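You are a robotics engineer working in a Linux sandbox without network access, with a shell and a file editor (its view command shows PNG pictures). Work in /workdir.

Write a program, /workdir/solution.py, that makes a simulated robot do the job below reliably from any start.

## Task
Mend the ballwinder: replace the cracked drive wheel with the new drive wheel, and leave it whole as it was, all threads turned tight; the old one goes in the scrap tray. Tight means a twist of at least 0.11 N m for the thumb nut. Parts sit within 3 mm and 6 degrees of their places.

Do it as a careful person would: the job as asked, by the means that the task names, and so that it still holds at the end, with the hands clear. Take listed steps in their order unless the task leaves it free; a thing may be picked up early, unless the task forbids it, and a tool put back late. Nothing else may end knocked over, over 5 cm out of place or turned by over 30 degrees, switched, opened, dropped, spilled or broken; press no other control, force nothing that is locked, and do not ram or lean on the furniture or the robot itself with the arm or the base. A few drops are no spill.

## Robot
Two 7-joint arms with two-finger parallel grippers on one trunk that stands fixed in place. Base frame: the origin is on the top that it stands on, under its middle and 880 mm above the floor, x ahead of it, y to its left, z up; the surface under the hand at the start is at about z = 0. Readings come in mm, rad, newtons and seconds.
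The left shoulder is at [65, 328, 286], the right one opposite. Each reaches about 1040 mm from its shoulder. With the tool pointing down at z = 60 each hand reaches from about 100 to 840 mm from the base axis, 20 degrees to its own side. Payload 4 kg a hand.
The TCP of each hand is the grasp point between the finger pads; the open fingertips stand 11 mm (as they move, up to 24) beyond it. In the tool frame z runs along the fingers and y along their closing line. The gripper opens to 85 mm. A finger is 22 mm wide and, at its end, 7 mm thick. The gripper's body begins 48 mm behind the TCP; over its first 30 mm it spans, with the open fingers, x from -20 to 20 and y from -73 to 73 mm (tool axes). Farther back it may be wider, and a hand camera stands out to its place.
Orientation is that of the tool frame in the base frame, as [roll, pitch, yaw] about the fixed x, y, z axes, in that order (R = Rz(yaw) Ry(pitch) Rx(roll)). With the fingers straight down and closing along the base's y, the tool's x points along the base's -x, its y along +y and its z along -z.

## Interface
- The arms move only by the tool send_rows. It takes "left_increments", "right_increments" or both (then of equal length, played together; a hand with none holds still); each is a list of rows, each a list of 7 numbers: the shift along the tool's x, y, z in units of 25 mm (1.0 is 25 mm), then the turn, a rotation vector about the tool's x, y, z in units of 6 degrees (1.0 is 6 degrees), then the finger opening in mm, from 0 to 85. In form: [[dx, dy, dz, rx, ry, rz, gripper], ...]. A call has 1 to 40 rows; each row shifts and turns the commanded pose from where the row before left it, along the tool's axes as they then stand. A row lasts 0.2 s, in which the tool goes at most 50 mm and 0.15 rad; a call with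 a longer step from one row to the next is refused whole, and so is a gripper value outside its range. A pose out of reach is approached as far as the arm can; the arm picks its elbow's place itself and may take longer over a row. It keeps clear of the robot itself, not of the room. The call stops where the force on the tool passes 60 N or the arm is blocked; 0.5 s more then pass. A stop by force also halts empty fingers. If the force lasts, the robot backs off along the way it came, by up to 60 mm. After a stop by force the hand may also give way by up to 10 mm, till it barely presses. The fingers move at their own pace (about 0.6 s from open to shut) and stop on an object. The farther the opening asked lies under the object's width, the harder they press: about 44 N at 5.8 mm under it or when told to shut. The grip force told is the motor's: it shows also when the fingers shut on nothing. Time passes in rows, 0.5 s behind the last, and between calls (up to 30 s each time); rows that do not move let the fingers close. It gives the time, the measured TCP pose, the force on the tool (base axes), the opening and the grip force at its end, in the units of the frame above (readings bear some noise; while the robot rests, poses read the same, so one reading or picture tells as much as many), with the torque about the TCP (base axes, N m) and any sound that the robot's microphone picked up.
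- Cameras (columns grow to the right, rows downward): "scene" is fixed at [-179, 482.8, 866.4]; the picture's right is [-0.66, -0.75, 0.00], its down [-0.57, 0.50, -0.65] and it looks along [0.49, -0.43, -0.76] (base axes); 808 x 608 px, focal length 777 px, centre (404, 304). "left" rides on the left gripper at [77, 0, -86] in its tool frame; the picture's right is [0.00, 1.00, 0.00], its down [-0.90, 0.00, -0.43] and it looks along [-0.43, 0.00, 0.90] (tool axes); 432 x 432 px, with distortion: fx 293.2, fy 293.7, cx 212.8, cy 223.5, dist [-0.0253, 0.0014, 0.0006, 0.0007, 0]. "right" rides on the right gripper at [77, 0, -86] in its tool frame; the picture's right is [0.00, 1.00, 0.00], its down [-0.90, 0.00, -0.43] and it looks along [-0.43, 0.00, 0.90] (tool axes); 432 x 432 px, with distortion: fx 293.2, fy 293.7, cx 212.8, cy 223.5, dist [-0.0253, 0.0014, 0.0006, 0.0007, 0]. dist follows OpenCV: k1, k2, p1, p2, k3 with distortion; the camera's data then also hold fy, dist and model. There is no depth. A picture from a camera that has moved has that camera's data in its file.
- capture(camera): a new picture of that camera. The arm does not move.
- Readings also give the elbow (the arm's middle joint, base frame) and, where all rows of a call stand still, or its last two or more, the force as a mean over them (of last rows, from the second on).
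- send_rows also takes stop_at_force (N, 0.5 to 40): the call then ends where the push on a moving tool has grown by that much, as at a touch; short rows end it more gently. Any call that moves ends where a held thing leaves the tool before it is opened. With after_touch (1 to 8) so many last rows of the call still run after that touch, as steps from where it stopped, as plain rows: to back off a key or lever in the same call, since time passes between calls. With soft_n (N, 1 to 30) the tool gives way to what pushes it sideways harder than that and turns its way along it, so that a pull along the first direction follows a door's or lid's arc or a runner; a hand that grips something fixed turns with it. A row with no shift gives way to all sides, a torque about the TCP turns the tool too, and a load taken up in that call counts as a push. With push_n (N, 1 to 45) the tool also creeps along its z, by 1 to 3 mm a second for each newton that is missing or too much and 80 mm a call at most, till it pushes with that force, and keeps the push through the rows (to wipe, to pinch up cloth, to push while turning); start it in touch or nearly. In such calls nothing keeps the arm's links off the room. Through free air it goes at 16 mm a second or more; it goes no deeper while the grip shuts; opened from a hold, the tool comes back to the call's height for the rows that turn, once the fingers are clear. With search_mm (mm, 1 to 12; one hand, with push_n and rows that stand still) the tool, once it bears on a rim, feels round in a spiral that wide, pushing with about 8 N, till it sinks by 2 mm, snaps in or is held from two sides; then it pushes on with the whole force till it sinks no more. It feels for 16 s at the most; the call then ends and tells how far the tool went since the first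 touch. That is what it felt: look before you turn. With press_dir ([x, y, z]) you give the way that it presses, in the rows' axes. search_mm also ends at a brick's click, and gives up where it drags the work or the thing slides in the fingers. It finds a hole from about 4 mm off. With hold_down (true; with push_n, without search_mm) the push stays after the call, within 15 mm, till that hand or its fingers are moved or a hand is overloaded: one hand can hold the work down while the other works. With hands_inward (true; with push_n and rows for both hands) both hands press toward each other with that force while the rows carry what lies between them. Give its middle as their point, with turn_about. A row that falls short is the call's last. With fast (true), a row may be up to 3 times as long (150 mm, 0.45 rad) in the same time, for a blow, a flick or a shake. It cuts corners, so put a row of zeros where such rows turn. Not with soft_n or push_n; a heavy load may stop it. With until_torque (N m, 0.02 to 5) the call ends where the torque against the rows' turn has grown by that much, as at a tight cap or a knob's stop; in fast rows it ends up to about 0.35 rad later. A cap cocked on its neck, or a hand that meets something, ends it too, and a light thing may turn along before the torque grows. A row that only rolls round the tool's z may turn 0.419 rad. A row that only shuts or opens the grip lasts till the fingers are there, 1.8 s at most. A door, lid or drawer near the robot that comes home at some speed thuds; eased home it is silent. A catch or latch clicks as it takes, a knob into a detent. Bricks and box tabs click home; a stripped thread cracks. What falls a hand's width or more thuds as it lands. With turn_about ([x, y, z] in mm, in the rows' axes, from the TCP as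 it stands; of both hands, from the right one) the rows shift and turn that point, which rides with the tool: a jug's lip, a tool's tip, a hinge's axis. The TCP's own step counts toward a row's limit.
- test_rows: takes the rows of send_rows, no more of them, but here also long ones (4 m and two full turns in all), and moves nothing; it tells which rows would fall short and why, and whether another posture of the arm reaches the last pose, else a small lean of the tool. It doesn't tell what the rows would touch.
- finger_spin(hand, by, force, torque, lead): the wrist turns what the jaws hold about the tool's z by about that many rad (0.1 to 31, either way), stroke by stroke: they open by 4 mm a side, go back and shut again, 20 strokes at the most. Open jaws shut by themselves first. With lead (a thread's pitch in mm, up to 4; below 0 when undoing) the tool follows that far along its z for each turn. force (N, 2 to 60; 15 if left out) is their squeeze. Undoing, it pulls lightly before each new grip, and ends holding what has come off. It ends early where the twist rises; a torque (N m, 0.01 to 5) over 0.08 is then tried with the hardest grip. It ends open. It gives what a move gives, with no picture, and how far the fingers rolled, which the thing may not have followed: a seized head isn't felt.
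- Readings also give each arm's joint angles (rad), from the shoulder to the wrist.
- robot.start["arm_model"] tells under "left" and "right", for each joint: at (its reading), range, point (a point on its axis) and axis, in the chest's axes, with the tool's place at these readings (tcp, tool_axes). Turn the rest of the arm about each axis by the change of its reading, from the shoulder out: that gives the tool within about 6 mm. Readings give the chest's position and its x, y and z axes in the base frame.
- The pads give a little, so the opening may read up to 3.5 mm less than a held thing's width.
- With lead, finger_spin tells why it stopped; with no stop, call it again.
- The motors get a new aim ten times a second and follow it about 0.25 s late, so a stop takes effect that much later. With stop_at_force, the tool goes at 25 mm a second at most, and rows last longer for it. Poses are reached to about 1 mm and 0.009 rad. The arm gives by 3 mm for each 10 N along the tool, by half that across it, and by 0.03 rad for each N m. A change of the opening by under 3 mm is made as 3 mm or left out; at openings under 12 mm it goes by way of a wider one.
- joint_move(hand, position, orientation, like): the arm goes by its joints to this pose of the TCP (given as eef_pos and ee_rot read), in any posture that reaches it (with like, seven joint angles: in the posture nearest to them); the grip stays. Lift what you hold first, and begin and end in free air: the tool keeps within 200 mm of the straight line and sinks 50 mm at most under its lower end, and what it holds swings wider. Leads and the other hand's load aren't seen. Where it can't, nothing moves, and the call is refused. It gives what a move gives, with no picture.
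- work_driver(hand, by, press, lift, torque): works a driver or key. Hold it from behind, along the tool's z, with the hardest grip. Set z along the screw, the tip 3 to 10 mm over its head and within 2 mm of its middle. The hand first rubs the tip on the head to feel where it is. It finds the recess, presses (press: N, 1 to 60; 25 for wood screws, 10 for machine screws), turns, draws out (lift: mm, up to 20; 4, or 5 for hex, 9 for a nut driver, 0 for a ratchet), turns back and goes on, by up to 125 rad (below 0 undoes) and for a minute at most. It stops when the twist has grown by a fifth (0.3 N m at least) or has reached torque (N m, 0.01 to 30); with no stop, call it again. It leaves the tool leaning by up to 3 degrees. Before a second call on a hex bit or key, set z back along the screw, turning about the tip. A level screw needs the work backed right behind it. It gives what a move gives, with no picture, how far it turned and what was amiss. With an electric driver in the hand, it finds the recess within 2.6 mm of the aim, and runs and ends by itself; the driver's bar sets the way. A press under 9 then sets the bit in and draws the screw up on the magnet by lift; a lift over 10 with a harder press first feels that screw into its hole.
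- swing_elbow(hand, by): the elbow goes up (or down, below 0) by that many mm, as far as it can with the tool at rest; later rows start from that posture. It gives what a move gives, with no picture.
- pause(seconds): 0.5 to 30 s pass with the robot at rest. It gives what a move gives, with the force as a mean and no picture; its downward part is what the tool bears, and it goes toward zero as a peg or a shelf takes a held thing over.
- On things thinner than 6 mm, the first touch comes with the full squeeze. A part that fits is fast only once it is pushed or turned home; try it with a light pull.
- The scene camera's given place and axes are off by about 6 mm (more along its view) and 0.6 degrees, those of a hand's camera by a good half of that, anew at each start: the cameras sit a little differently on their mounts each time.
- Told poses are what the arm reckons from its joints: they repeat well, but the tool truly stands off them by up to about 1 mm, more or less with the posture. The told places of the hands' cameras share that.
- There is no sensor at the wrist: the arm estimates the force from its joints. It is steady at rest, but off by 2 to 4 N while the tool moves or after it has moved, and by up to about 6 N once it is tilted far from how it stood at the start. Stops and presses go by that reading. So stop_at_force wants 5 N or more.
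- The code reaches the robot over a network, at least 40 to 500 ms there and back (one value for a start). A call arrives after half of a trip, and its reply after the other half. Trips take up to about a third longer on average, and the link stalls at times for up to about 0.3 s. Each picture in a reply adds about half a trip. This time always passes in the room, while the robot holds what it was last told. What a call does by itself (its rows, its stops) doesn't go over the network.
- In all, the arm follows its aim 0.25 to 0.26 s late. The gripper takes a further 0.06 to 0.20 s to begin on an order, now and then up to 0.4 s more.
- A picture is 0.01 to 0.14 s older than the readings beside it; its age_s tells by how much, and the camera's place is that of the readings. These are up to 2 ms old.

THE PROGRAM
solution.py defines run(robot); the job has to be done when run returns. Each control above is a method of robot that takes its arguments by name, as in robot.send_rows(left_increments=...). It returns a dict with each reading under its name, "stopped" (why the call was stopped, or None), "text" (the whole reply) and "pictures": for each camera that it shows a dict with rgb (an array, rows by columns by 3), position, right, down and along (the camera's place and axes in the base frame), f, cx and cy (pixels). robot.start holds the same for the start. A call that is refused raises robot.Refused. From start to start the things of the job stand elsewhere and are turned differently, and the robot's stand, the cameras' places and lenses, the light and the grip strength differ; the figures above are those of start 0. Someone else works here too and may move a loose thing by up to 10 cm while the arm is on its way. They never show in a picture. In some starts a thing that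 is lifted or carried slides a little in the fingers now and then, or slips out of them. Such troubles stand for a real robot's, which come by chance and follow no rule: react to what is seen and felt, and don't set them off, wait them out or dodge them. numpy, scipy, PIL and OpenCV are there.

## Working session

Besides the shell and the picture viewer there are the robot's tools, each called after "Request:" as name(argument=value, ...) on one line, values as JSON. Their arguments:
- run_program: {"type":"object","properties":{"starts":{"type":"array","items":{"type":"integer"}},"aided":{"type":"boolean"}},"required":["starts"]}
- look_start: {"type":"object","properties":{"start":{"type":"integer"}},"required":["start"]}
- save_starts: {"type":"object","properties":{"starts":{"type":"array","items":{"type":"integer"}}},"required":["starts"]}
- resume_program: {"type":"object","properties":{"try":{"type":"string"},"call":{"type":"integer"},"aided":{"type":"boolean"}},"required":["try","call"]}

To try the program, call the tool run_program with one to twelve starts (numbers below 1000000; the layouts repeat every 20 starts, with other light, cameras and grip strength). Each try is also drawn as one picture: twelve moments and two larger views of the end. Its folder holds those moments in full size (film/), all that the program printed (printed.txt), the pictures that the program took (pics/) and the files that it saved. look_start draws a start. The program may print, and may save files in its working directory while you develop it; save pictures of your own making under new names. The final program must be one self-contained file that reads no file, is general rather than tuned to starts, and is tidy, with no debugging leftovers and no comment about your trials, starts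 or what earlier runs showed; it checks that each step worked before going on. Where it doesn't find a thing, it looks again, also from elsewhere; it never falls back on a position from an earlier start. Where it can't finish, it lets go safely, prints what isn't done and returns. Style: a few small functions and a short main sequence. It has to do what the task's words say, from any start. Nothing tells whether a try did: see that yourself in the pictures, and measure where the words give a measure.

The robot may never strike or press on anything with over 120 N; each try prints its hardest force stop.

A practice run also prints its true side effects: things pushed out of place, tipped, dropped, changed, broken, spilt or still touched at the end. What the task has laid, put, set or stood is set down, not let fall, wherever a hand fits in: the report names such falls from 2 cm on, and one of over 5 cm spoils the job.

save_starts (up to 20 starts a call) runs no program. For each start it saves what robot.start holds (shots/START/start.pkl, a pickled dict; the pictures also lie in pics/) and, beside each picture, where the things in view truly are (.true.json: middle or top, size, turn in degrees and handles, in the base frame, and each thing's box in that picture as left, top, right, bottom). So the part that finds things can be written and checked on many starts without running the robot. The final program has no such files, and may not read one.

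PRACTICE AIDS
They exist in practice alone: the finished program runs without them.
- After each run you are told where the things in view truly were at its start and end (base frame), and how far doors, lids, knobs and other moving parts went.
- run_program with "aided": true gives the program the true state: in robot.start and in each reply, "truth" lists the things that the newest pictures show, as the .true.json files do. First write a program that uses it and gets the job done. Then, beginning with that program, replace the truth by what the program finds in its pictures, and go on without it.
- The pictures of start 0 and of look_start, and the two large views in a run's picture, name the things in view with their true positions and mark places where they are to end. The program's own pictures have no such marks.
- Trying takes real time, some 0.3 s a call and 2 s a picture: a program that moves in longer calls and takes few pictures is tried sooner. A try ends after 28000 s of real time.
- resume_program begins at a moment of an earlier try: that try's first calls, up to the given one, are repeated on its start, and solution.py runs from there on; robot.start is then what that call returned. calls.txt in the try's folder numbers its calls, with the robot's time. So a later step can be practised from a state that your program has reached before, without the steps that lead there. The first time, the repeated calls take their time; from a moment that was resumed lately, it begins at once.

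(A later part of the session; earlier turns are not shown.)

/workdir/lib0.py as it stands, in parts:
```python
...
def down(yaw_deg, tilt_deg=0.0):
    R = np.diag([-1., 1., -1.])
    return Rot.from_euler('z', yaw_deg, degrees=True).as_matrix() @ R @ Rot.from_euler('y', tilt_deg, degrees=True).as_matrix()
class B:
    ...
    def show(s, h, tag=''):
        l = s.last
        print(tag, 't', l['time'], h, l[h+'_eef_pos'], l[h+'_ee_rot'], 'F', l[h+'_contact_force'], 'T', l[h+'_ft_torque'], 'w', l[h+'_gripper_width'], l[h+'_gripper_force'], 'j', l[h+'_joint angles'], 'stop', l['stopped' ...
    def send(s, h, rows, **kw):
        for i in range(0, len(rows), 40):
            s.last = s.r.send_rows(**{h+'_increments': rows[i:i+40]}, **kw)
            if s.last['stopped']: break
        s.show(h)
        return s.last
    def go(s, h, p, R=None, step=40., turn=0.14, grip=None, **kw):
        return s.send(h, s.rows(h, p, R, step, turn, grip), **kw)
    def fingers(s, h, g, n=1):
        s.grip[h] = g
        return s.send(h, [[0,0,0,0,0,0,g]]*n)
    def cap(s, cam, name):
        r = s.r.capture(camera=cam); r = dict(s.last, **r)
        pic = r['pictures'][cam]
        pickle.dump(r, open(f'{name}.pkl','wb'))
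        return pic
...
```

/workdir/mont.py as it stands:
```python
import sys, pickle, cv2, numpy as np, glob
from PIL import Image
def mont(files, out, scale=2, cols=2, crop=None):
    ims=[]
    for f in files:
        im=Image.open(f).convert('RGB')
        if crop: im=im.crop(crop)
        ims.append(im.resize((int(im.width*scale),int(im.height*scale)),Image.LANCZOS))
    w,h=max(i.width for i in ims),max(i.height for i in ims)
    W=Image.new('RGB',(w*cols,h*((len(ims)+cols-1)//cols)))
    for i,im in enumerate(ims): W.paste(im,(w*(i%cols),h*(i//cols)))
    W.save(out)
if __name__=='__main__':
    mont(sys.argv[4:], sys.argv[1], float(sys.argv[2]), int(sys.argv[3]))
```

View /workdir/my/m1.png

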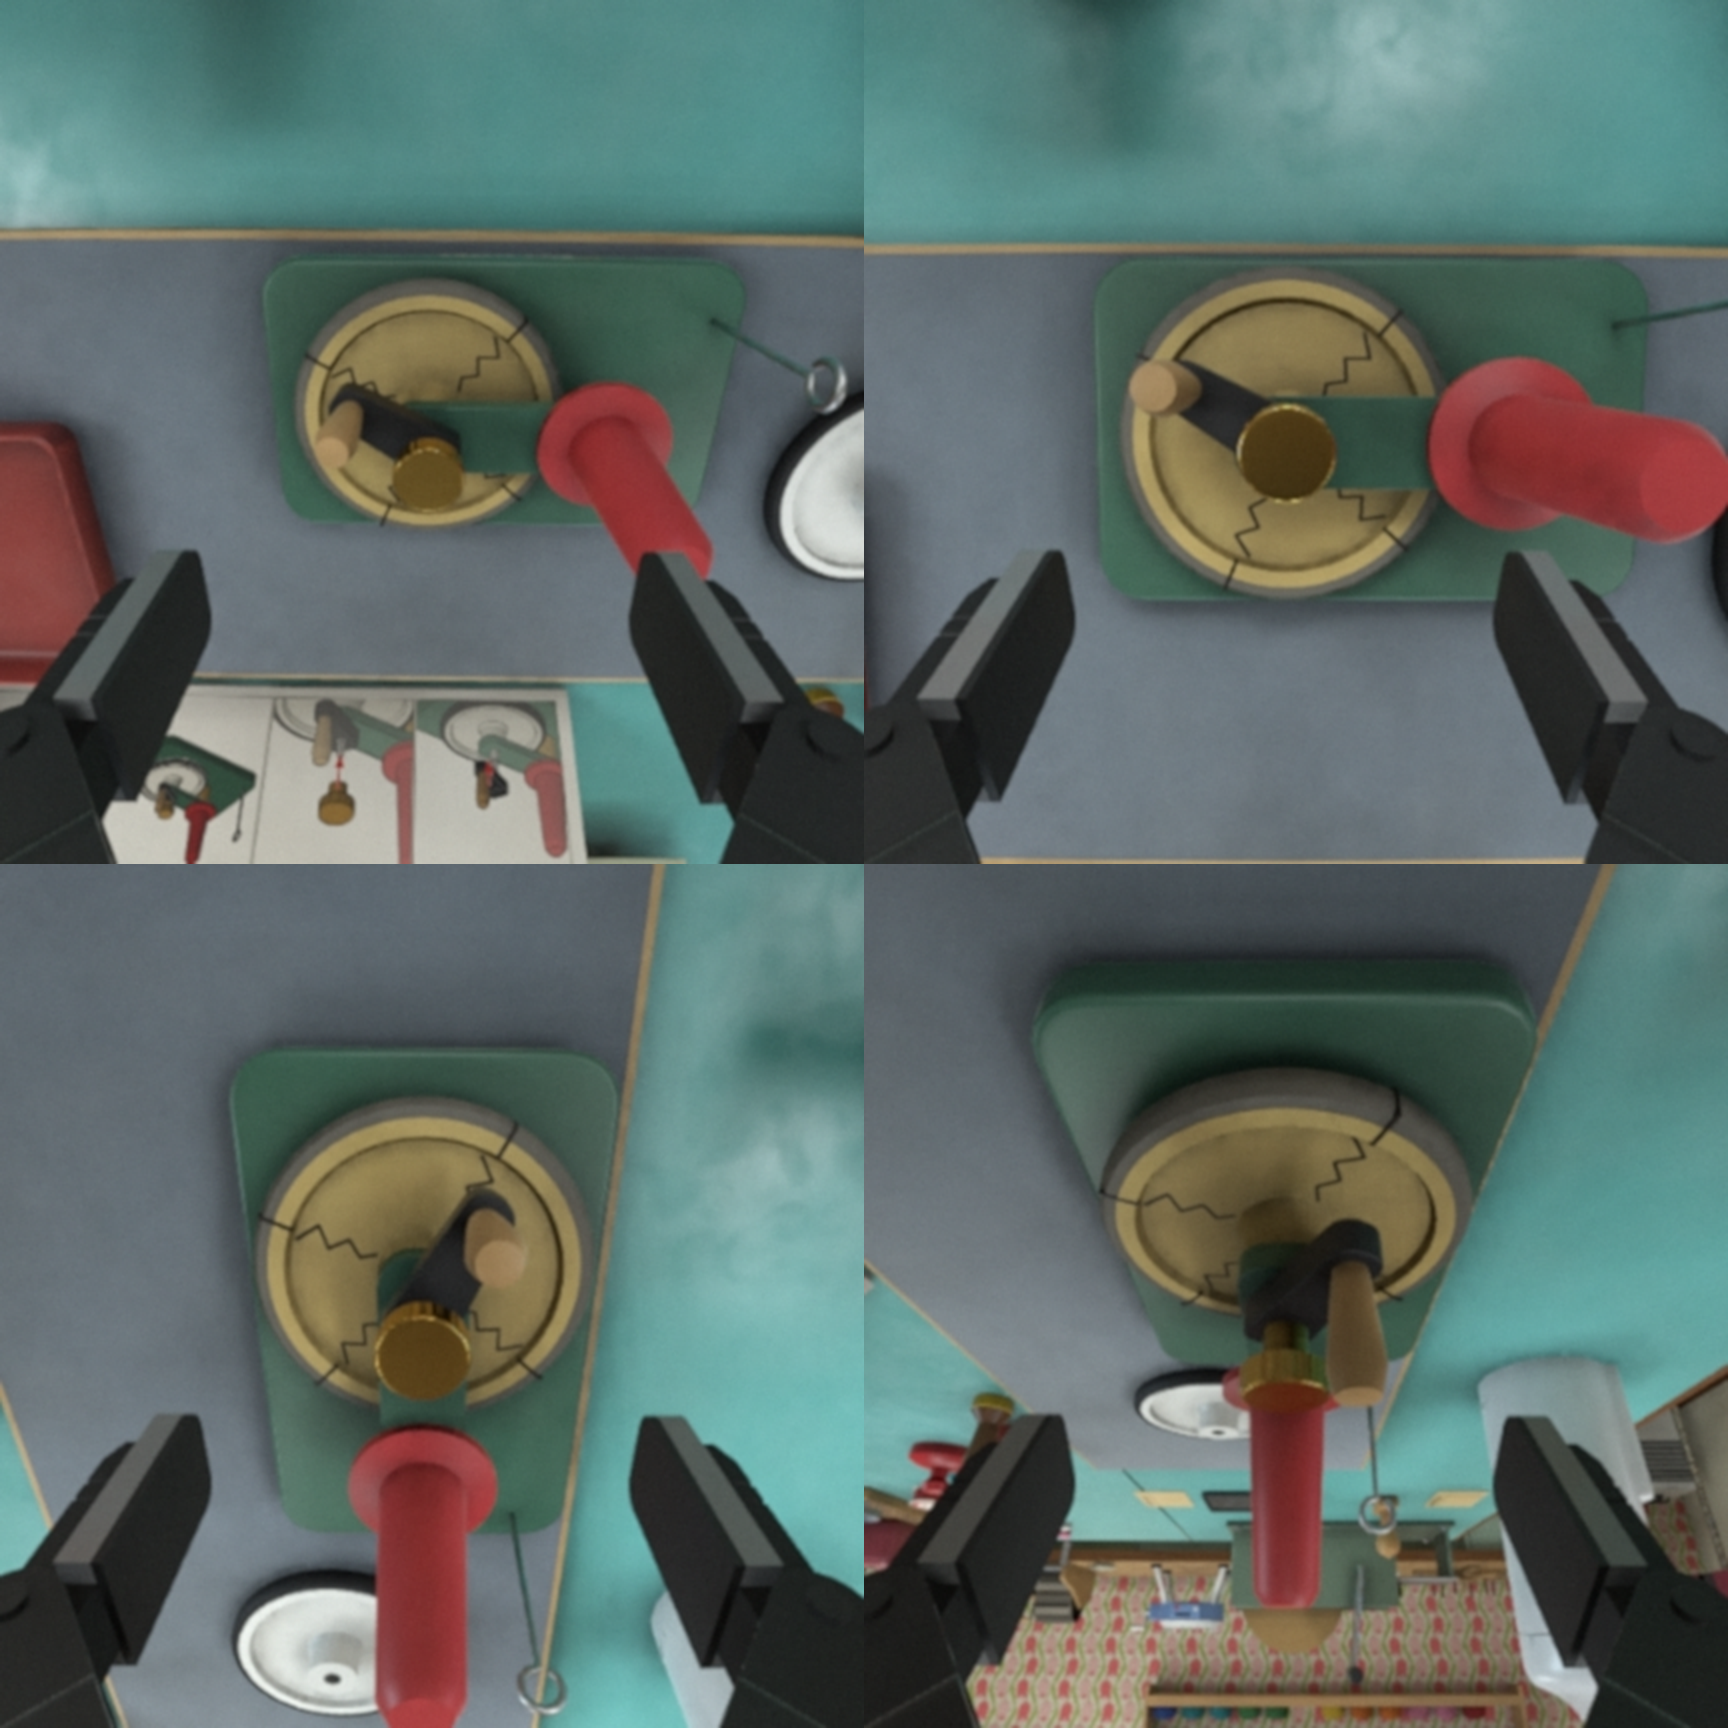

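View /workdir/my/m2.png

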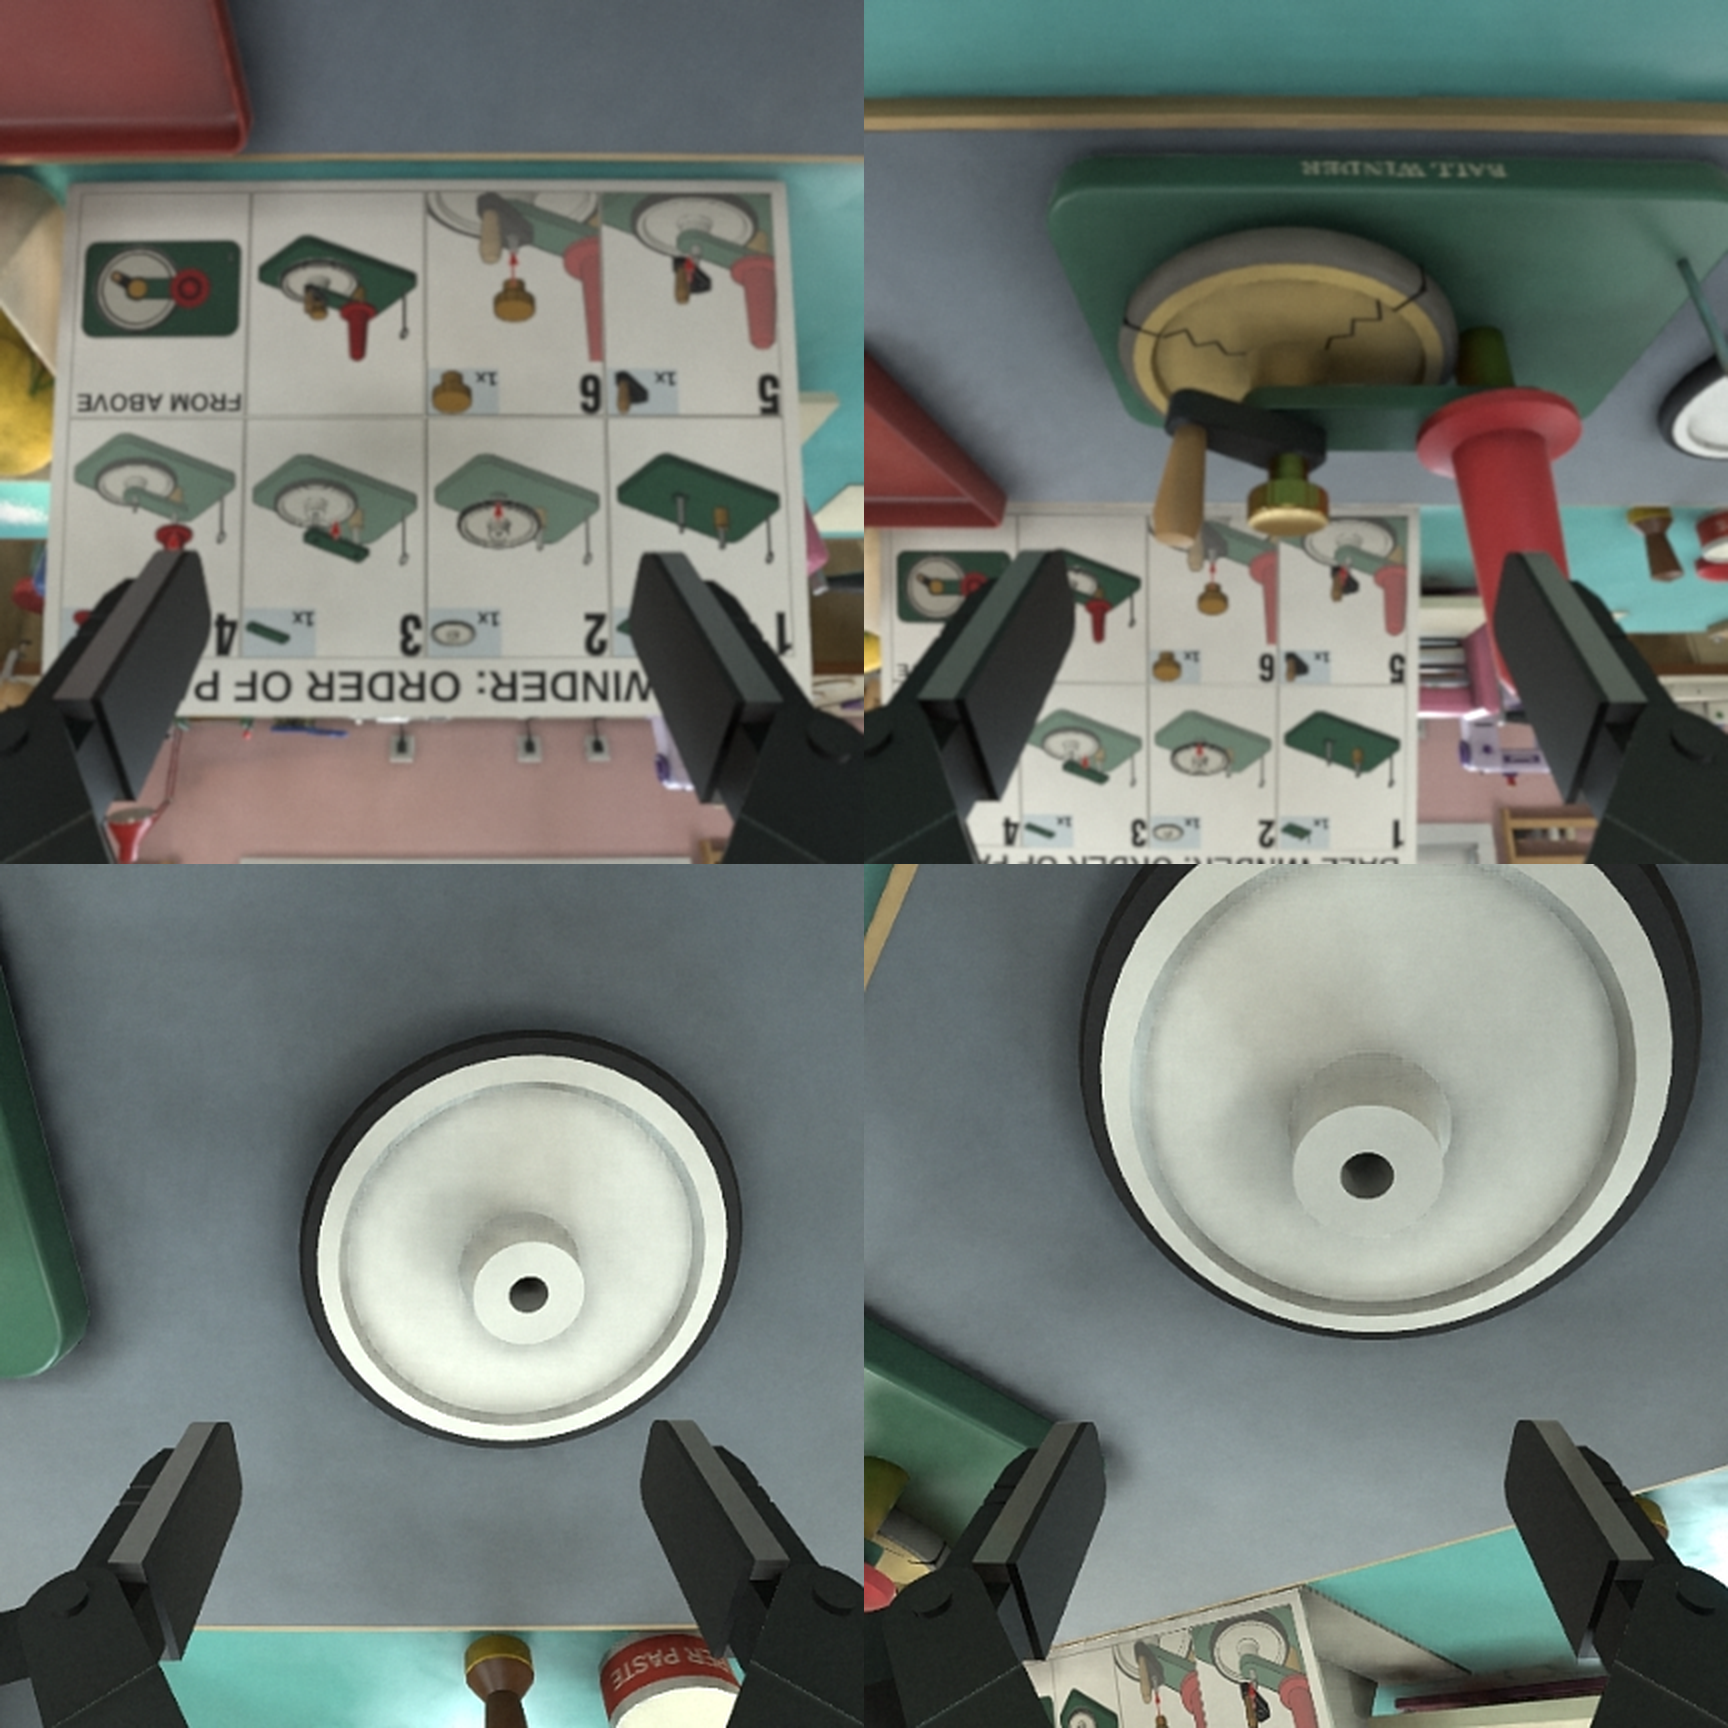

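```bash
cd /workdir; cat >> lib0.py <<'E'
    def call(s, name, h, **kw):
        s.last = getattr(s.r, name)(hand=h, **kw) if name!='pause' else s.r.pause(**kw)
        s.show(h, name)
        extra = [l for l in s.last['text'].split('\n') if not l.startswith(('left_','right_','chest','time'))]
        print('   ', extra)
        return s.last
    def tr(s, names=('nut','crank','cone','bridge','wheel','base')):
        for t in s.last.get('truth', []):
            if any(n in t['name'] for n in names) and 'centre' in t and 'emb' not in t['name']: print('     T', t['name'], t['centre'], t.get('yaw'), t.get('tilt'), t.get('foot_top_z'))
E
cat > ex2.py <<'E'
def run(robot):
    b = B(robot)
    sp = np.array([254., 80., 0])
    b.go('right', [330,-250,300], down(0))
    b.go('left', sp+[0,0,220], down(75), grip=45)
    b.go('left', sp+[0,0,150], down(75), step=20)
    b.cap('left','a')
    b.go('left', sp+[0,0,122], down(60), step=10)
    b.cap('left','b')
    b.fingers('left', 22)
    b.cap('left','c')
    b.call('finger_spin','left', by=-0.5, lead=-1.0, force=40)
    b.cap('left','d'); b.tr()
    b.call('finger_spin','left', by=-3, lead=-1.0, force=20)
    b.cap('left','e'); b.tr()
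    b.call('finger_spin','left', by=-20, lead=-1.0, force=20)
    b.cap('left','f'); b.tr()
E
cat lib0.py ex2.py > solution.py
```

```text
(no output)
```

Request:
run_program(starts=[0], aided=true)

```text
start 0: the program ran to its end; ended at 75 s after 14 calls; force stops 0; side effects: mend nut is still touched; picture: runs/004_start0/film.png
truly, at the start (base frame, mm): drive wheel middle [307.0, 340.0, 25.0], turned -8.0 degrees; winder bridge middle [254.0, 118.0, 69.0], turned -90.0 degrees; winder crank middle [246.0, 64.0, 99.0], turned -120.0 degrees; winder cone middle [254.0, 157.0, 119.0], turned -90.0 degrees; thumb nut middle [254.0, 80.0, 99.0], turned -90.0 degrees; cracked drive wheel middle [254.0, 80.0, 51.0], turned -90.0 degrees; scrap tray top [360.0, -205.0, 16.0], turned -90.0 degrees; paste dauber middle [500.0, 370.0, 30.0], turned 90.0 degrees; leaflet middle [580.0, -28.0, 133.0], turned -90.0 degrees; paste pot middle [510.0, 450.0, 15.0], turned -90.0 degrees; winder repair board middle [320.0, 115.0, 6.0], turned -90.0 degrees; ballwinder base middle [254.0, 115.0, 71.0], turned -90.0 degrees; scrap tray middle [360.0, -205.0, 25.0], turned -90.0 degrees; pattern weight middle [620.0, 520.0, 23.0], turned 90.0 degrees; card embosser crank middle [790.0, 338.0, 115.0], turned to 0.0 degrees (shut 0.0, open 360.0); pattern weight middle [620.0, 600.0, 23.0], turned 90.0 degrees
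truly, at the end (base frame, mm): drive wheel middle [307.0, 340.0, 25.0], turned -8.0 degrees; winder bridge middle [254.0, 119.0, 69.0], turned -90.0 degrees; winder crank middle [246.0, 64.0, 99.0], turned -119.0 degrees; winder cone middle [254.0, 157.0, 119.0], turned -90.0 degrees; thumb nut middle [254.0, 80.0, 99.0], turned 52.0 degrees; cracked drive wheel middle [254.0, 80.0, 51.0], turned -90.0 degrees; scrap tray top [360.0, -205.0, 16.0], turned -90.0 degrees; ballwinder base middle [254.0, 115.0, 71.0], turned -90.0 degrees; winder repair board middle [320.0, 115.0, 6.0], turned -90.0 degrees; scrap tray middle [360.0, -205.0, 25.0], turned -90.0 degrees; leaflet middle [580.0, -28.0, 133.0], turned -90.0 degrees; bag sealer plug middle [393.0, -520.0, 85.0], turned -90.0 degrees; yellow t-shirt middle [589.0, -337.0, 38.0], its own corners (two of the hem, then the upper outer ends) [[508.0, -346.0, 6.0], [573.0, -332.0, 6.0], [637.0, -436.0, 6.0], [531.0, -270.0, 6.0]], the middle of its top edge [669.0, -359.0, 6.0], 19% lying open; sewing basket middle [580.0, -352.0, 45.0], turned -90.0 degrees; paste dauber middle [500.0, 370.0, 30.0], turned 90.0 degrees
truly, parts that move: card embosser crank turns from 0 (shut) to 360 (open) degrees: 0 at the start, 0 to 0 on the way, 0 at the end
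7.7 left [254.9, 79.5, 130.2] [-3.141, -0.002, -2.024] F [-0.4, -0.9, -1.5] T [-0.06, 0.01, 0.21] w 45.2 0.0 j [3.065, -0.812, 1.656, 2.21, 0.953, 1.091, 0.08] stop None
 t 9.0 left [254.4, 79.8, 130.2] [-3.135, -0.003, -2.024] F [-3.5, 0.4, -0.2] T [0.09, -0.12, 0.15] w 27.5 32.6 j [3.063, -0.806, 1.655, 2.217, 0.958, 1.084, 0.073] stop None
finger_spin t 23.7 left [254.2, 80.6, 130.9] [-3.138, -0.009, -1.084] F [0.1, -1.1, -0.6] T [-0.06, 0.01, 0.03] w 41.1 0.0 j [3.061, -0.838, 1.621, 2.218, 0.979, 1.121, -0.899] stop None
    ['fingers rolled: -0.506', 'strokes: 2']
     T drive wheel [307.0, 340.0, 25.0] -8.0 0 [12.0, 38.0]
     T winder bridge [254.0, 118.0, 69.0] -90.0 0 [64.0, 74.0]
     T winder crank [246.0, 64.0, 99.0] -120.0 3 [73.0, 126.0]
     T winder cone [254.0, 157.0, 119.0] -90.0 0 [74.0, 164.0]
     T thumb nut [254.0, 80.0, 99.0] -61.0 0 [87.0, 110.0]
     T cracked drive wheel [254.0, 80.0, 51.0] -90.0 0 [38.0, 64.0]
     T ballwinder base [254.0, 115.0, 71.0] -90.0 0 [12.0, 131.0]
finger_spin t 72.9 left [255.0, 79.7, 135.0] [-3.136, -0.002, -1.257] F [0.1, -1.4, -1.4] T [-0.18, 0.15, -0.07] w 0.0 23.8 j [3.061, -0.805, 1.642, 2.206, 0.942, 1.101, -0.684] stop the grip shut on nothing
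    ['fingers rolled: -1.937', 'strokes: 4', 'stopped: the grip shut on nothing']
     T drive wheel [307.0, 340.0, 25.0] -8.0 0 [12.0, 38.0]
     T winder bridge [254.0, 119.0, 69.0] -90.0 0 [64.0, 74.0]
     T winder crank [246.0, 64.0, 99.0] -119.0 4 [72.0, 126.0]
     T winder cone [254.0, 157.0, 119.0] -90.0 0 [74.0, 164.0]
     T thumb nut [254.0, 80.0, 99.0] 52.0 0 [88.0, 111.0]
     T cracked drive wheel [254.0, 80.0, 51.0] -90.0 0 [38.0, 64.0]
     T ballwinder base [254.0, 115.0, 71.0] -90.0 0 [12.0, 131.0]
finger_spin t 75.2 left [255.0, 79.7, 135.0] [-3.136, -0.002, -1.257] F [-0.1, -1.4, -1.6] T [-0.16, 0.06, -0.06] w 0.0 24.3 j [3.061, -0.817, 1.63, 2.206, 0.953, 1.117, -0.698] stop the jaws are shut, and hold nothing
    ['fingers rolled: 0.0', 'strokes: 0', 'stopped: the jaws are shut, and hold nothing']
     T drive wheel [307.0, 340.0, 25.0] -8.0 0 [12.0, 38.0]
     T winder bridge [254.0, 119.0, 69.0] -90.0 0 [64.0, 74.0]
     T winder crank [246.0, 64.0, 99.0] -119.0 4 [72.0, 126.0]
     T winder cone [254.0, 157.0, 119.0] -90.0 0 [74.0, 164.0]
     T thumb nut [254.0, 80.0, 99.0] 52.0 0 [88.0, 111.0]
     T cracked drive wheel [254.0, 80.0, 51.0] -90.0 0 [38.0, 64.0]
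     T ballwinder base [254.0, 115.0, 71.0] -90.0 0 [12.0, 131.0]
```

```bash
cd /workdir; head -8 runs/004_start0/printed.txt; cat runs/004_start0/calls.txt; python3 mont.py my/m1.png 1.3 3 $(ls runs/004_start0/pics/*_left.png | tail -6)
```

```text
 t 2.0 right [330.0, -251.2, 300.7] [3.136, 0.002, -3.14] F [-1.3, 0.8, 0.1] T [-0.2, -0.11, 0.09] w 85.3 0.1 j [0.433, -0.049, 0.15, 1.93, 0.003, 1.258, 2.861] stop None
 t 4.9 left [253.7, 79.8, 219.9] [3.138, 0.0, -1.834] F [-0.4, -0.4, -1.7] T [-0.1, 0.08, -0.02] w 45.2 0.1 j [3.021, -0.241, 1.986, 2.051, 0.257, 1.011, 0.672] stop None
 t 6.3 left [255.1, 80.0, 150.4] [-3.138, 0.002, -1.827] F [-0.1, -0.9, -1.8] T [-0.07, -0.03, 0.04] w 45.2 0.2 j [3.063, -0.576, 1.82, 2.18, 0.717, 0.941, 0.154] stop None
 t 7.7 left [254.9, 79.5, 130.2] [-3.141, -0.002, -2.024] F [-0.4, -0.9, -1.5] T [-0.06, 0.01, 0.21] w 45.2 0.0 j [3.065, -0.812, 1.656, 2.21, 0.953, 1.091, 0.08] stop None
 t 9.0 left [254.4, 79.8, 130.2] [-3.135, -0.003, -2.024] F [-3.5, 0.4, -0.2] T [0.09, -0.12, 0.15] w 27.5 32.6 j [3.063, -0.806, 1.655, 2.217, 0.958, 1.084, 0.073] stop None
finger_spin t 23.7 left [254.2, 80.6, 130.9] [-3.138, -0.009, -1.084] F [0.1, -1.1, -0.6] T [-0.06, 0.01, 0.03] w 41.1 0.0 j [3.061, -0.838, 1.621, 2.218, 0.979, 1.121, -0.899] stop None
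    ['fingers rolled: -0.506', 'strokes: 2']
     T drive wheel [307.0, 340.0, 25.0] -8.0 0 [12.0, 38.0]
1 2.0 s send_rows
2 4.9 s send_rows
3 6.3 s send_rows
4 6.4 s capture
5 7.7 s send_rows
6 7.8 s capture
7 9.0 s send_rows
8 9.1 s capture
9 23.7 s finger_spin
10 23.8 s capture
11 72.9 s finger_spin
12 73.0 s capture
13 75.2 s finger_spin
14 75.3 s capture
```

View /workdir/my/m1.png

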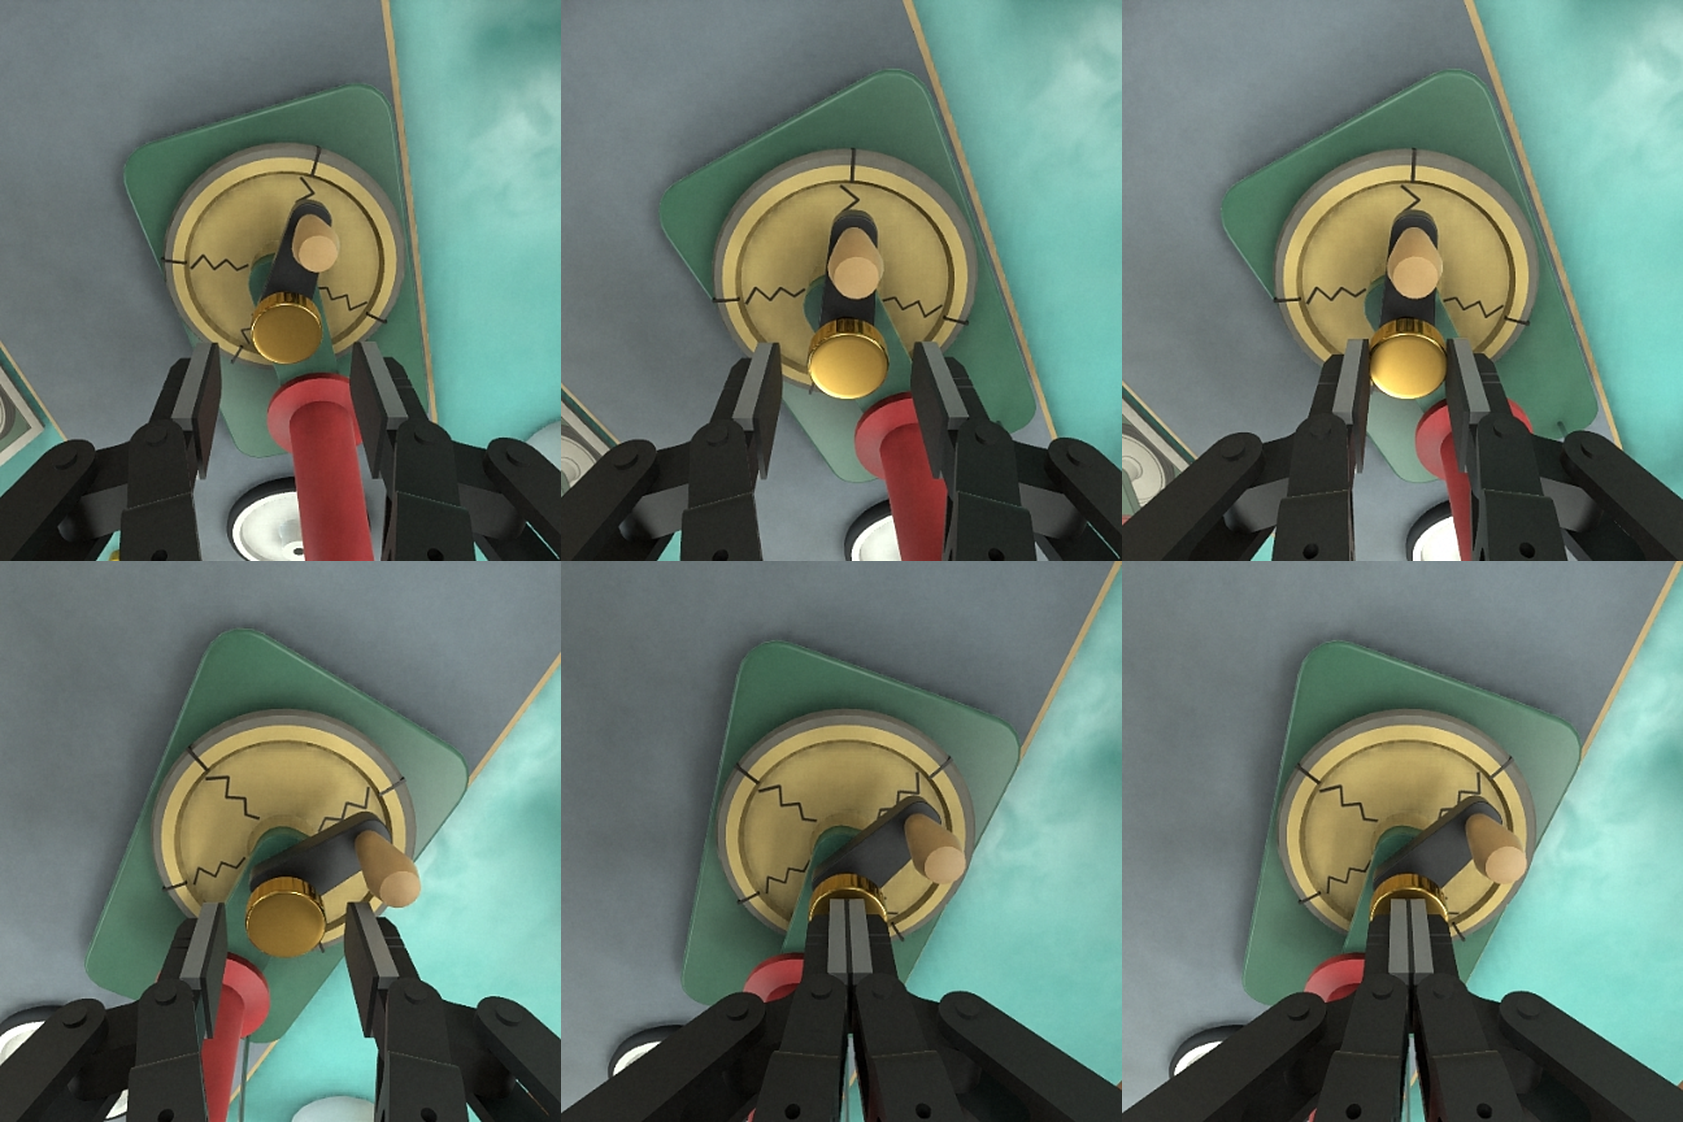

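View /workdir/runs/004_start0/film.png

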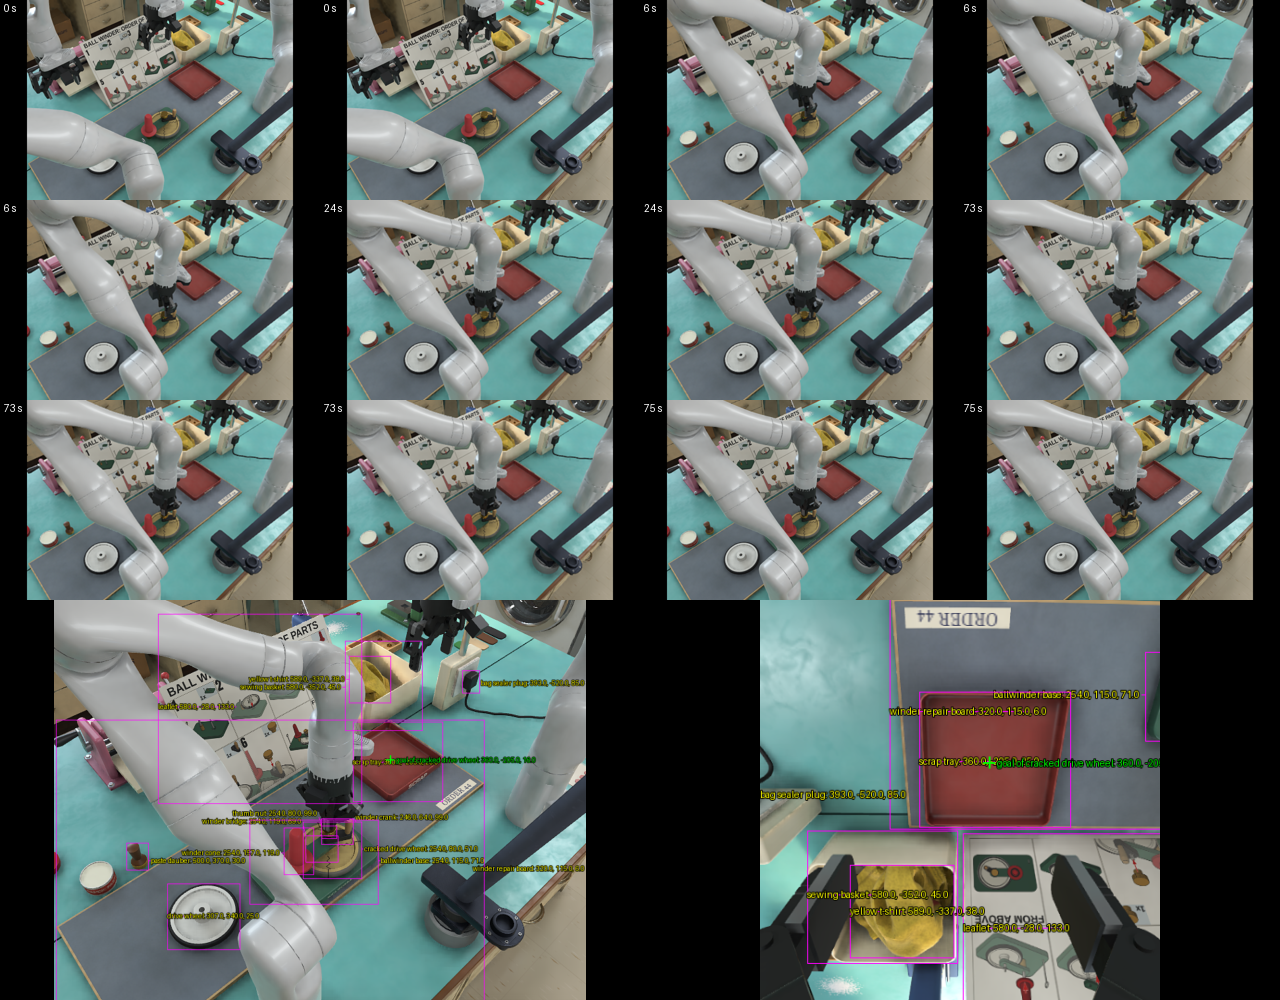

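```bash
cd /workdir; python3 -c "
import pickle
for s in range(20):
    st=pickle.load(open(f'shots/{s}/start.pkl','rb'))
    print(s, st['left_joint angles'], st['left_ee_rot'], st['right_joint angles'], st['right_ee_rot'], st['pictures']['right']['f'], st['pictures']['right']['dist'][0])
"
python3 - <<'E'
s=open('/workdir/lib0.py').read()
s=s.replace("""        s.show(h)
        return s.last
    def go""","""        s.show(h)
        extra = [l for l in s.last['text'].split('\\n') if not l.startswith(('left_','right_','chest','time','right joints','left joints'))]
        if extra: print('   ', extra)
        return s.last
    def go""")
open('/workdir/lib0.py','w').write(s)
E
cat > ex2.py <<'E'
def run(robot):
    b = B(robot)
    sp = np.array([254., 80., 0])
    H='right'
    b.go('left', [380,450,300], down(0))
    b.go(H, sp+[0,0,260], down(-105), grip=42)
    b.go(H, sp+[0,0,150], down(-105), step=20)
    b.cap(H,'a')
    b.go(H, sp+[0,0,123], down(-105), step=10)
    b.cap(H,'b')
    b.call('finger_spin',H, by=-3, lead=-1.25, force=30)
    b.cap(H,'e'); b.tr()
    b.call('finger_spin',H, by=-25, lead=-1.25, force=30)
    b.cap(H,'f'); b.tr()
E
cat lib0.py ex2.py > solution.py
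```

```text
0 [2.002, -0.595, 1.454, 1.742, 0.595, 1.494, 2.519] [3.14, 0.002, 3.142] [0.808, 0.36, -0.003, 1.326, 0.0, 1.456, 2.33] [3.14, 0.0, -3.14] 293.2 -0.0253
1 [0.101, 0.154, 0.623, 1.531, -0.091, 1.489, -2.621] [-3.138, 0.0, -3.138] [0.843, 0.389, 0.003, 1.206, -0.002, 1.546, 2.302] [3.141, 0.0, 3.141] 293.2 -0.0253
2 [0.091, 0.344, -0.522, 1.548, 0.175, 1.297, 2.505] [3.141, 0.0, -3.138] [0.702, 0.515, 1.243, 1.527, -0.489, 1.449, -2.581] [3.141, 0.001, -3.14] 293.2 -0.0253
3 [0.012, 0.241, -0.522, 1.398, 0.12, 1.534, 2.616] [-3.141, 0.0, -3.142] [-0.227, 0.307, -0.88, 1.41, 0.236, 1.532, 2.503] [3.142, 0.001, 3.14] 293.2 -0.0253
4 [-1.011, 0.482, -1.716, 1.759, 0.48, 1.47, 2.367] [-3.142, 0.0, -3.141] [0.026, 0.384, -0.682, 1.463, 0.244, 1.381, 2.424] [-3.141, 0.0, -3.14] 293.2 -0.0253
5 [2.335, -0.733, 1.311, 1.806, 0.703, 1.564, 2.028] [-3.142, 0.0, -3.142] [0.398, 0.195, -0.326, 1.499, 0.061, 1.457, 2.414] [-3.141, -0.002, 3.14] 293.2 -0.0253
6 [1.984, -0.405, 1.311, 1.651, 0.389, 1.597, 2.456] [3.141, 0.0, -3.14] [0.487, 0.211, -0.246, 1.438, 0.051, 1.497, 2.409] [3.141, 0.0, 3.141] 293.2 -0.0253
7 [0.372, 0.405, -0.344, 1.14, 0.133, 1.618, 2.457] [3.141, 0.0, -3.14] [-0.916, 0.721, -1.637, 1.7, 0.721, 1.517, 2.351] [3.141, 0.0, -3.142] 293.2 -0.0253
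8 [1.997, -0.401, 1.33, 1.663, 0.389, 1.578, 2.456] [-3.14, 0.002, -3.14] [0.14, 0.401, -0.567, 1.449, 0.216, 1.354, 2.424] [-3.141, 0.0, 3.141] 293.2 -0.0253
9 [-0.101, 0.361, -0.735, 1.62, 0.251, 1.258, 2.461] [3.141, 0.0, -3.14] [-0.007, 0.353, -0.667, 1.501, 0.22, 1.363, 2.466] [3.14, 0.002, -3.141] 293.2 -0.0253
10 [-0.702, 0.436, -1.218, 1.454, 0.407, 1.531, 2.641] [-3.14, 0.0, -3.14] [0.616, 0.279, -0.148, 1.515, 0.042, 1.351, 2.374] [-3.141, 0.0, 3.141] 293.2 -0.0253
11 [2.066, -0.504, 1.285, 1.716, 0.487, 1.58, 2.327] [3.14, 0.004, -3.142] [0.393, 0.396, -0.284, 1.227, 0.106, 1.532, 2.478] [3.14, -0.002, 3.138] 293.2 -0.0253
12 [0.492, -0.044, 0.017, 1.669, 0.0, 1.517, 2.667] [3.141, 0.0, -3.14] [0.241, 0.161, -0.461, 1.518, 0.072, 1.478, 2.438] [3.141, 0.0, -3.142] 293.2 -0.0253
13 [-0.693, 0.473, -1.251, 1.48, 0.449, 1.51, 2.59] [3.142, 0.0, 3.141] [0.045, 0.396, -0.688, 1.422, 0.251, 1.41, 2.407] [3.141, 0.0, 3.141] 293.2 -0.0253
14 [-0.017, 0.367, 0.661, 1.436, -0.223, 1.417, -2.463] [-3.142, -0.002, -3.14] [0.808, 0.387, -0.007, 1.456, 0.003, 1.299, 2.325] [-3.142, 0.0, 3.142] 293.2 -0.0253
15 [-0.702, 0.55, -1.264, 1.637, 0.534, 1.354, 2.503] [3.142, 0.0, 3.142] [0.134, 0.403, -0.571, 1.47, 0.22, 1.332, 2.421] [3.14, 0.002, 3.141] 293.2 -0.0253
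16 [-0.738, 0.23, -1.223, 1.607, 0.218, 1.457, 2.639] [3.142, 0.0, -3.142] [0.475, 0.22, -0.276, 1.407, 0.059, 1.524, 2.396] [3.142, 0.0, -3.14] 293.2 -0.0253
17 [-0.737, 0.386, -1.194, 1.414, 0.358, 1.578, 2.716] [-3.14, 0.002, 3.142] [0.009, 0.36, -0.63, 1.569, 0.218, 1.286, 2.471] [-3.142, -0.002, 3.141] 293.2 -0.0253
18 [-0.745, 0.602, -1.299, 1.436, 0.578, 1.529, 2.616] [3.141, 0.0, -3.14] [0.058, 0.333, -0.602, 1.389, 0.187, 1.475, 2.492] [-3.141, 0.0, -3.14] 293.2 -0.0253
19 [-0.771, 0.483, -1.3, 1.553, 0.468, 1.461, 2.59] [3.142, 0.002, 3.141] [0.335, 0.431, -0.377, 1.382, 0.161, 1.358, 2.424] [-3.14, 0.002, 3.139] 293.2 -0.0253
```

Request:
run_program(starts=[0], aided=true)

```text
start 0: the program ran to its end; ended at 92 s after 10 calls; force stops 0; side effects: mend nut is still touched; picture: runs/005_start0/film.png
truly, at the start (base frame, mm): drive wheel middle [307.0, 340.0, 25.0], turned -8.0 degrees; winder bridge middle [254.0, 118.0, 69.0], turned -90.0 degrees; winder crank middle [246.0, 64.0, 99.0], turned -120.0 degrees; winder cone middle [254.0, 157.0, 119.0], turned -90.0 degrees; thumb nut middle [254.0, 80.0, 99.0], turned -90.0 degrees; cracked drive wheel middle [254.0, 80.0, 51.0], turned -90.0 degrees; scrap tray top [360.0, -205.0, 16.0], turned -90.0 degrees; paste dauber middle [500.0, 370.0, 30.0], turned 90.0 degrees; leaflet middle [580.0, -28.0, 133.0], turned -90.0 degrees; paste pot middle [510.0, 450.0, 15.0], turned -90.0 degrees; winder repair board middle [320.0, 115.0, 6.0], turned -90.0 degrees; ballwinder base middle [254.0, 115.0, 71.0], turned -90.0 degrees; scrap tray middle [360.0, -205.0, 25.0], turned -90.0 degrees; pattern weight middle [620.0, 520.0, 23.0], turned 90.0 degrees; card embosser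 crank middle [790.0, 338.0, 115.0], turned to 0.0 degrees (shut 0.0, open 360.0); pattern weight middle [620.0, 600.0, 23.0], turned 90.0 degrees
truly, at the end (base frame, mm): drive wheel middle [307.0, 340.0, 25.0], turned -8.0 degrees; winder bridge middle [254.0, 119.0, 69.0], turned -91.0 degrees; winder crank middle [247.0, 63.0, 99.0], turned -113.0 degrees; winder cone middle [254.0, 158.0, 121.0], turned -98.0 degrees; thumb nut middle [254.0, 81.0, 100.0], turned 95.0 degrees; cracked drive wheel middle [254.0, 81.0, 51.0], turned -90.0 degrees; scrap tray top [360.0, -205.0, 16.0], turned -90.0 degrees; ballwinder base middle [254.0, 116.0, 71.0], turned -90.0 degrees; winder repair board middle [320.0, 115.0, 6.0], turned -90.0 degrees; paste dauber middle [500.0, 370.0, 30.0], turned 90.0 degrees; paste pot middle [510.0, 450.0, 15.0], turned -90.0 degrees; scrap tray middle [360.0, -205.0, 25.0], turned -90.0 degrees; leaflet middle [580.0, -28.0, 133.0], turned -90.0 degrees; pattern weight middle [620.0, 520.0, 23.0], turned 90.0 degrees; pattern weight middle [620.0, 600.0, 23.0], turned 90.0 degrees; pattern weight middle [620.0, 680.0, 23.0], turned 90.0 degrees
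truly, parts that move: card embosser crank turns from 0 (shut) to 360 (open) degrees: 0 at the start, 0 to 0 on the way, 0 at the end
 t 2.0 left [380.9, 449.4, 300.3] [3.14, 0.002, 3.142] F [-1.6, -1.2, -1.4] T [0.24, -0.27, 0.18] w 85.3 0.0 j [1.684, -0.693, 1.321, 1.805, 0.67, 1.545, 2.688] stop None
 t 5.4 right [254.3, 79.6, 259.5] [3.141, 0.003, 1.311] F [0.3, 1.0, 1.1] T [-0.27, -0.03, 0.09] w 42.5 0.0 j [1.307, 0.389, 0.264, 1.538, -0.103, 1.234, 0.283] stop None
 t 7.2 right [253.8, 80.7, 150.7] [-3.138, -0.005, 1.304] F [-1.1, 1.0, 0.1] T [-0.05, -0.18, 0.31] w 42.5 0.0 j [1.3, 0.511, 0.258, 1.731, -0.164, 0.915, 0.33] stop None
 t 8.5 right [253.8, 80.2, 123.2] [3.138, 0.0, 1.313] F [-0.8, 1.5, -0.4] T [-0.32, -0.27, 0.02] w 42.5 0.0 j [1.297, 0.555, 0.244, 1.765, -0.168, 0.841, 0.337] stop None
finger_spin t 28.5 right [253.8, 80.4, 124.0] [3.137, -0.005, -1.985] F [-0.9, 1.9, 1.2] T [-0.28, -0.04, -0.08] w 41.1 0.1 j [0.705, 0.656, -0.649, 1.731, 0.473, 0.922, 2.751] stop None
    ['fingers rolled: -3.002', 'strokes: 3']
     T drive wheel [307.0, 340.0, 25.0] -8.0 0 [12.0, 38.0]
     T winder bridge [254.0, 118.0, 69.0] -90.0 0 [64.0, 74.0]
     T winder crank [246.0, 64.0, 99.0] -120.0 3 [72.0, 126.0]
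     T winder cone [254.0, 157.0, 119.0] -90.0 0 [74.0, 164.0]
     T thumb nut [254.0, 80.0, 99.0] 82.0 0 [88.0, 111.0]
     T cracked drive wheel [254.0, 80.0, 51.0] -90.0 0 [38.0, 64.0]
     T ballwinder base [254.0, 115.0, 71.0] -90.0 0 [12.0, 131.0]
finger_spin t 91.6 right [254.2, 81.2, 125.3] [-3.126, 0.005, 1.685] F [0.9, 1.1, 0.9] T [-0.28, 0.08, 0.34] w 27.9 43.8 j [0.88, 0.593, -0.361, 1.724, 0.244, 0.881, 0.34] stop it has come off its thread and is still held
    ['heard: pop', 'fingers rolled: -6.807', 'strokes: 4', 'stopped: it has come off its thread and is still held']
     T drive wheel [307.0, 340.0, 25.0] -8.0 0 [12.0, 38.0]
     T winder bridge [254.0, 119.0, 69.0] -91.0 0 [64.0, 74.0]
     T winder crank [247.0, 63.0, 99.0] -113.0 5 [72.0, 127.0]
     T winder cone [254.0, 158.0, 121.0] -98.0 0 [76.0, 166.0]
     T thumb nut [254.0, 81.0, 100.0] 95.0 0 [89.0, 112.0]
     T cracked drive wheel [254.0, 81.0, 51.0] -90.0 0 [38.0, 64.0]
     T ballwinder base [254.0, 116.0, 71.0] -90.0 0 [12.0, 131.0]
```

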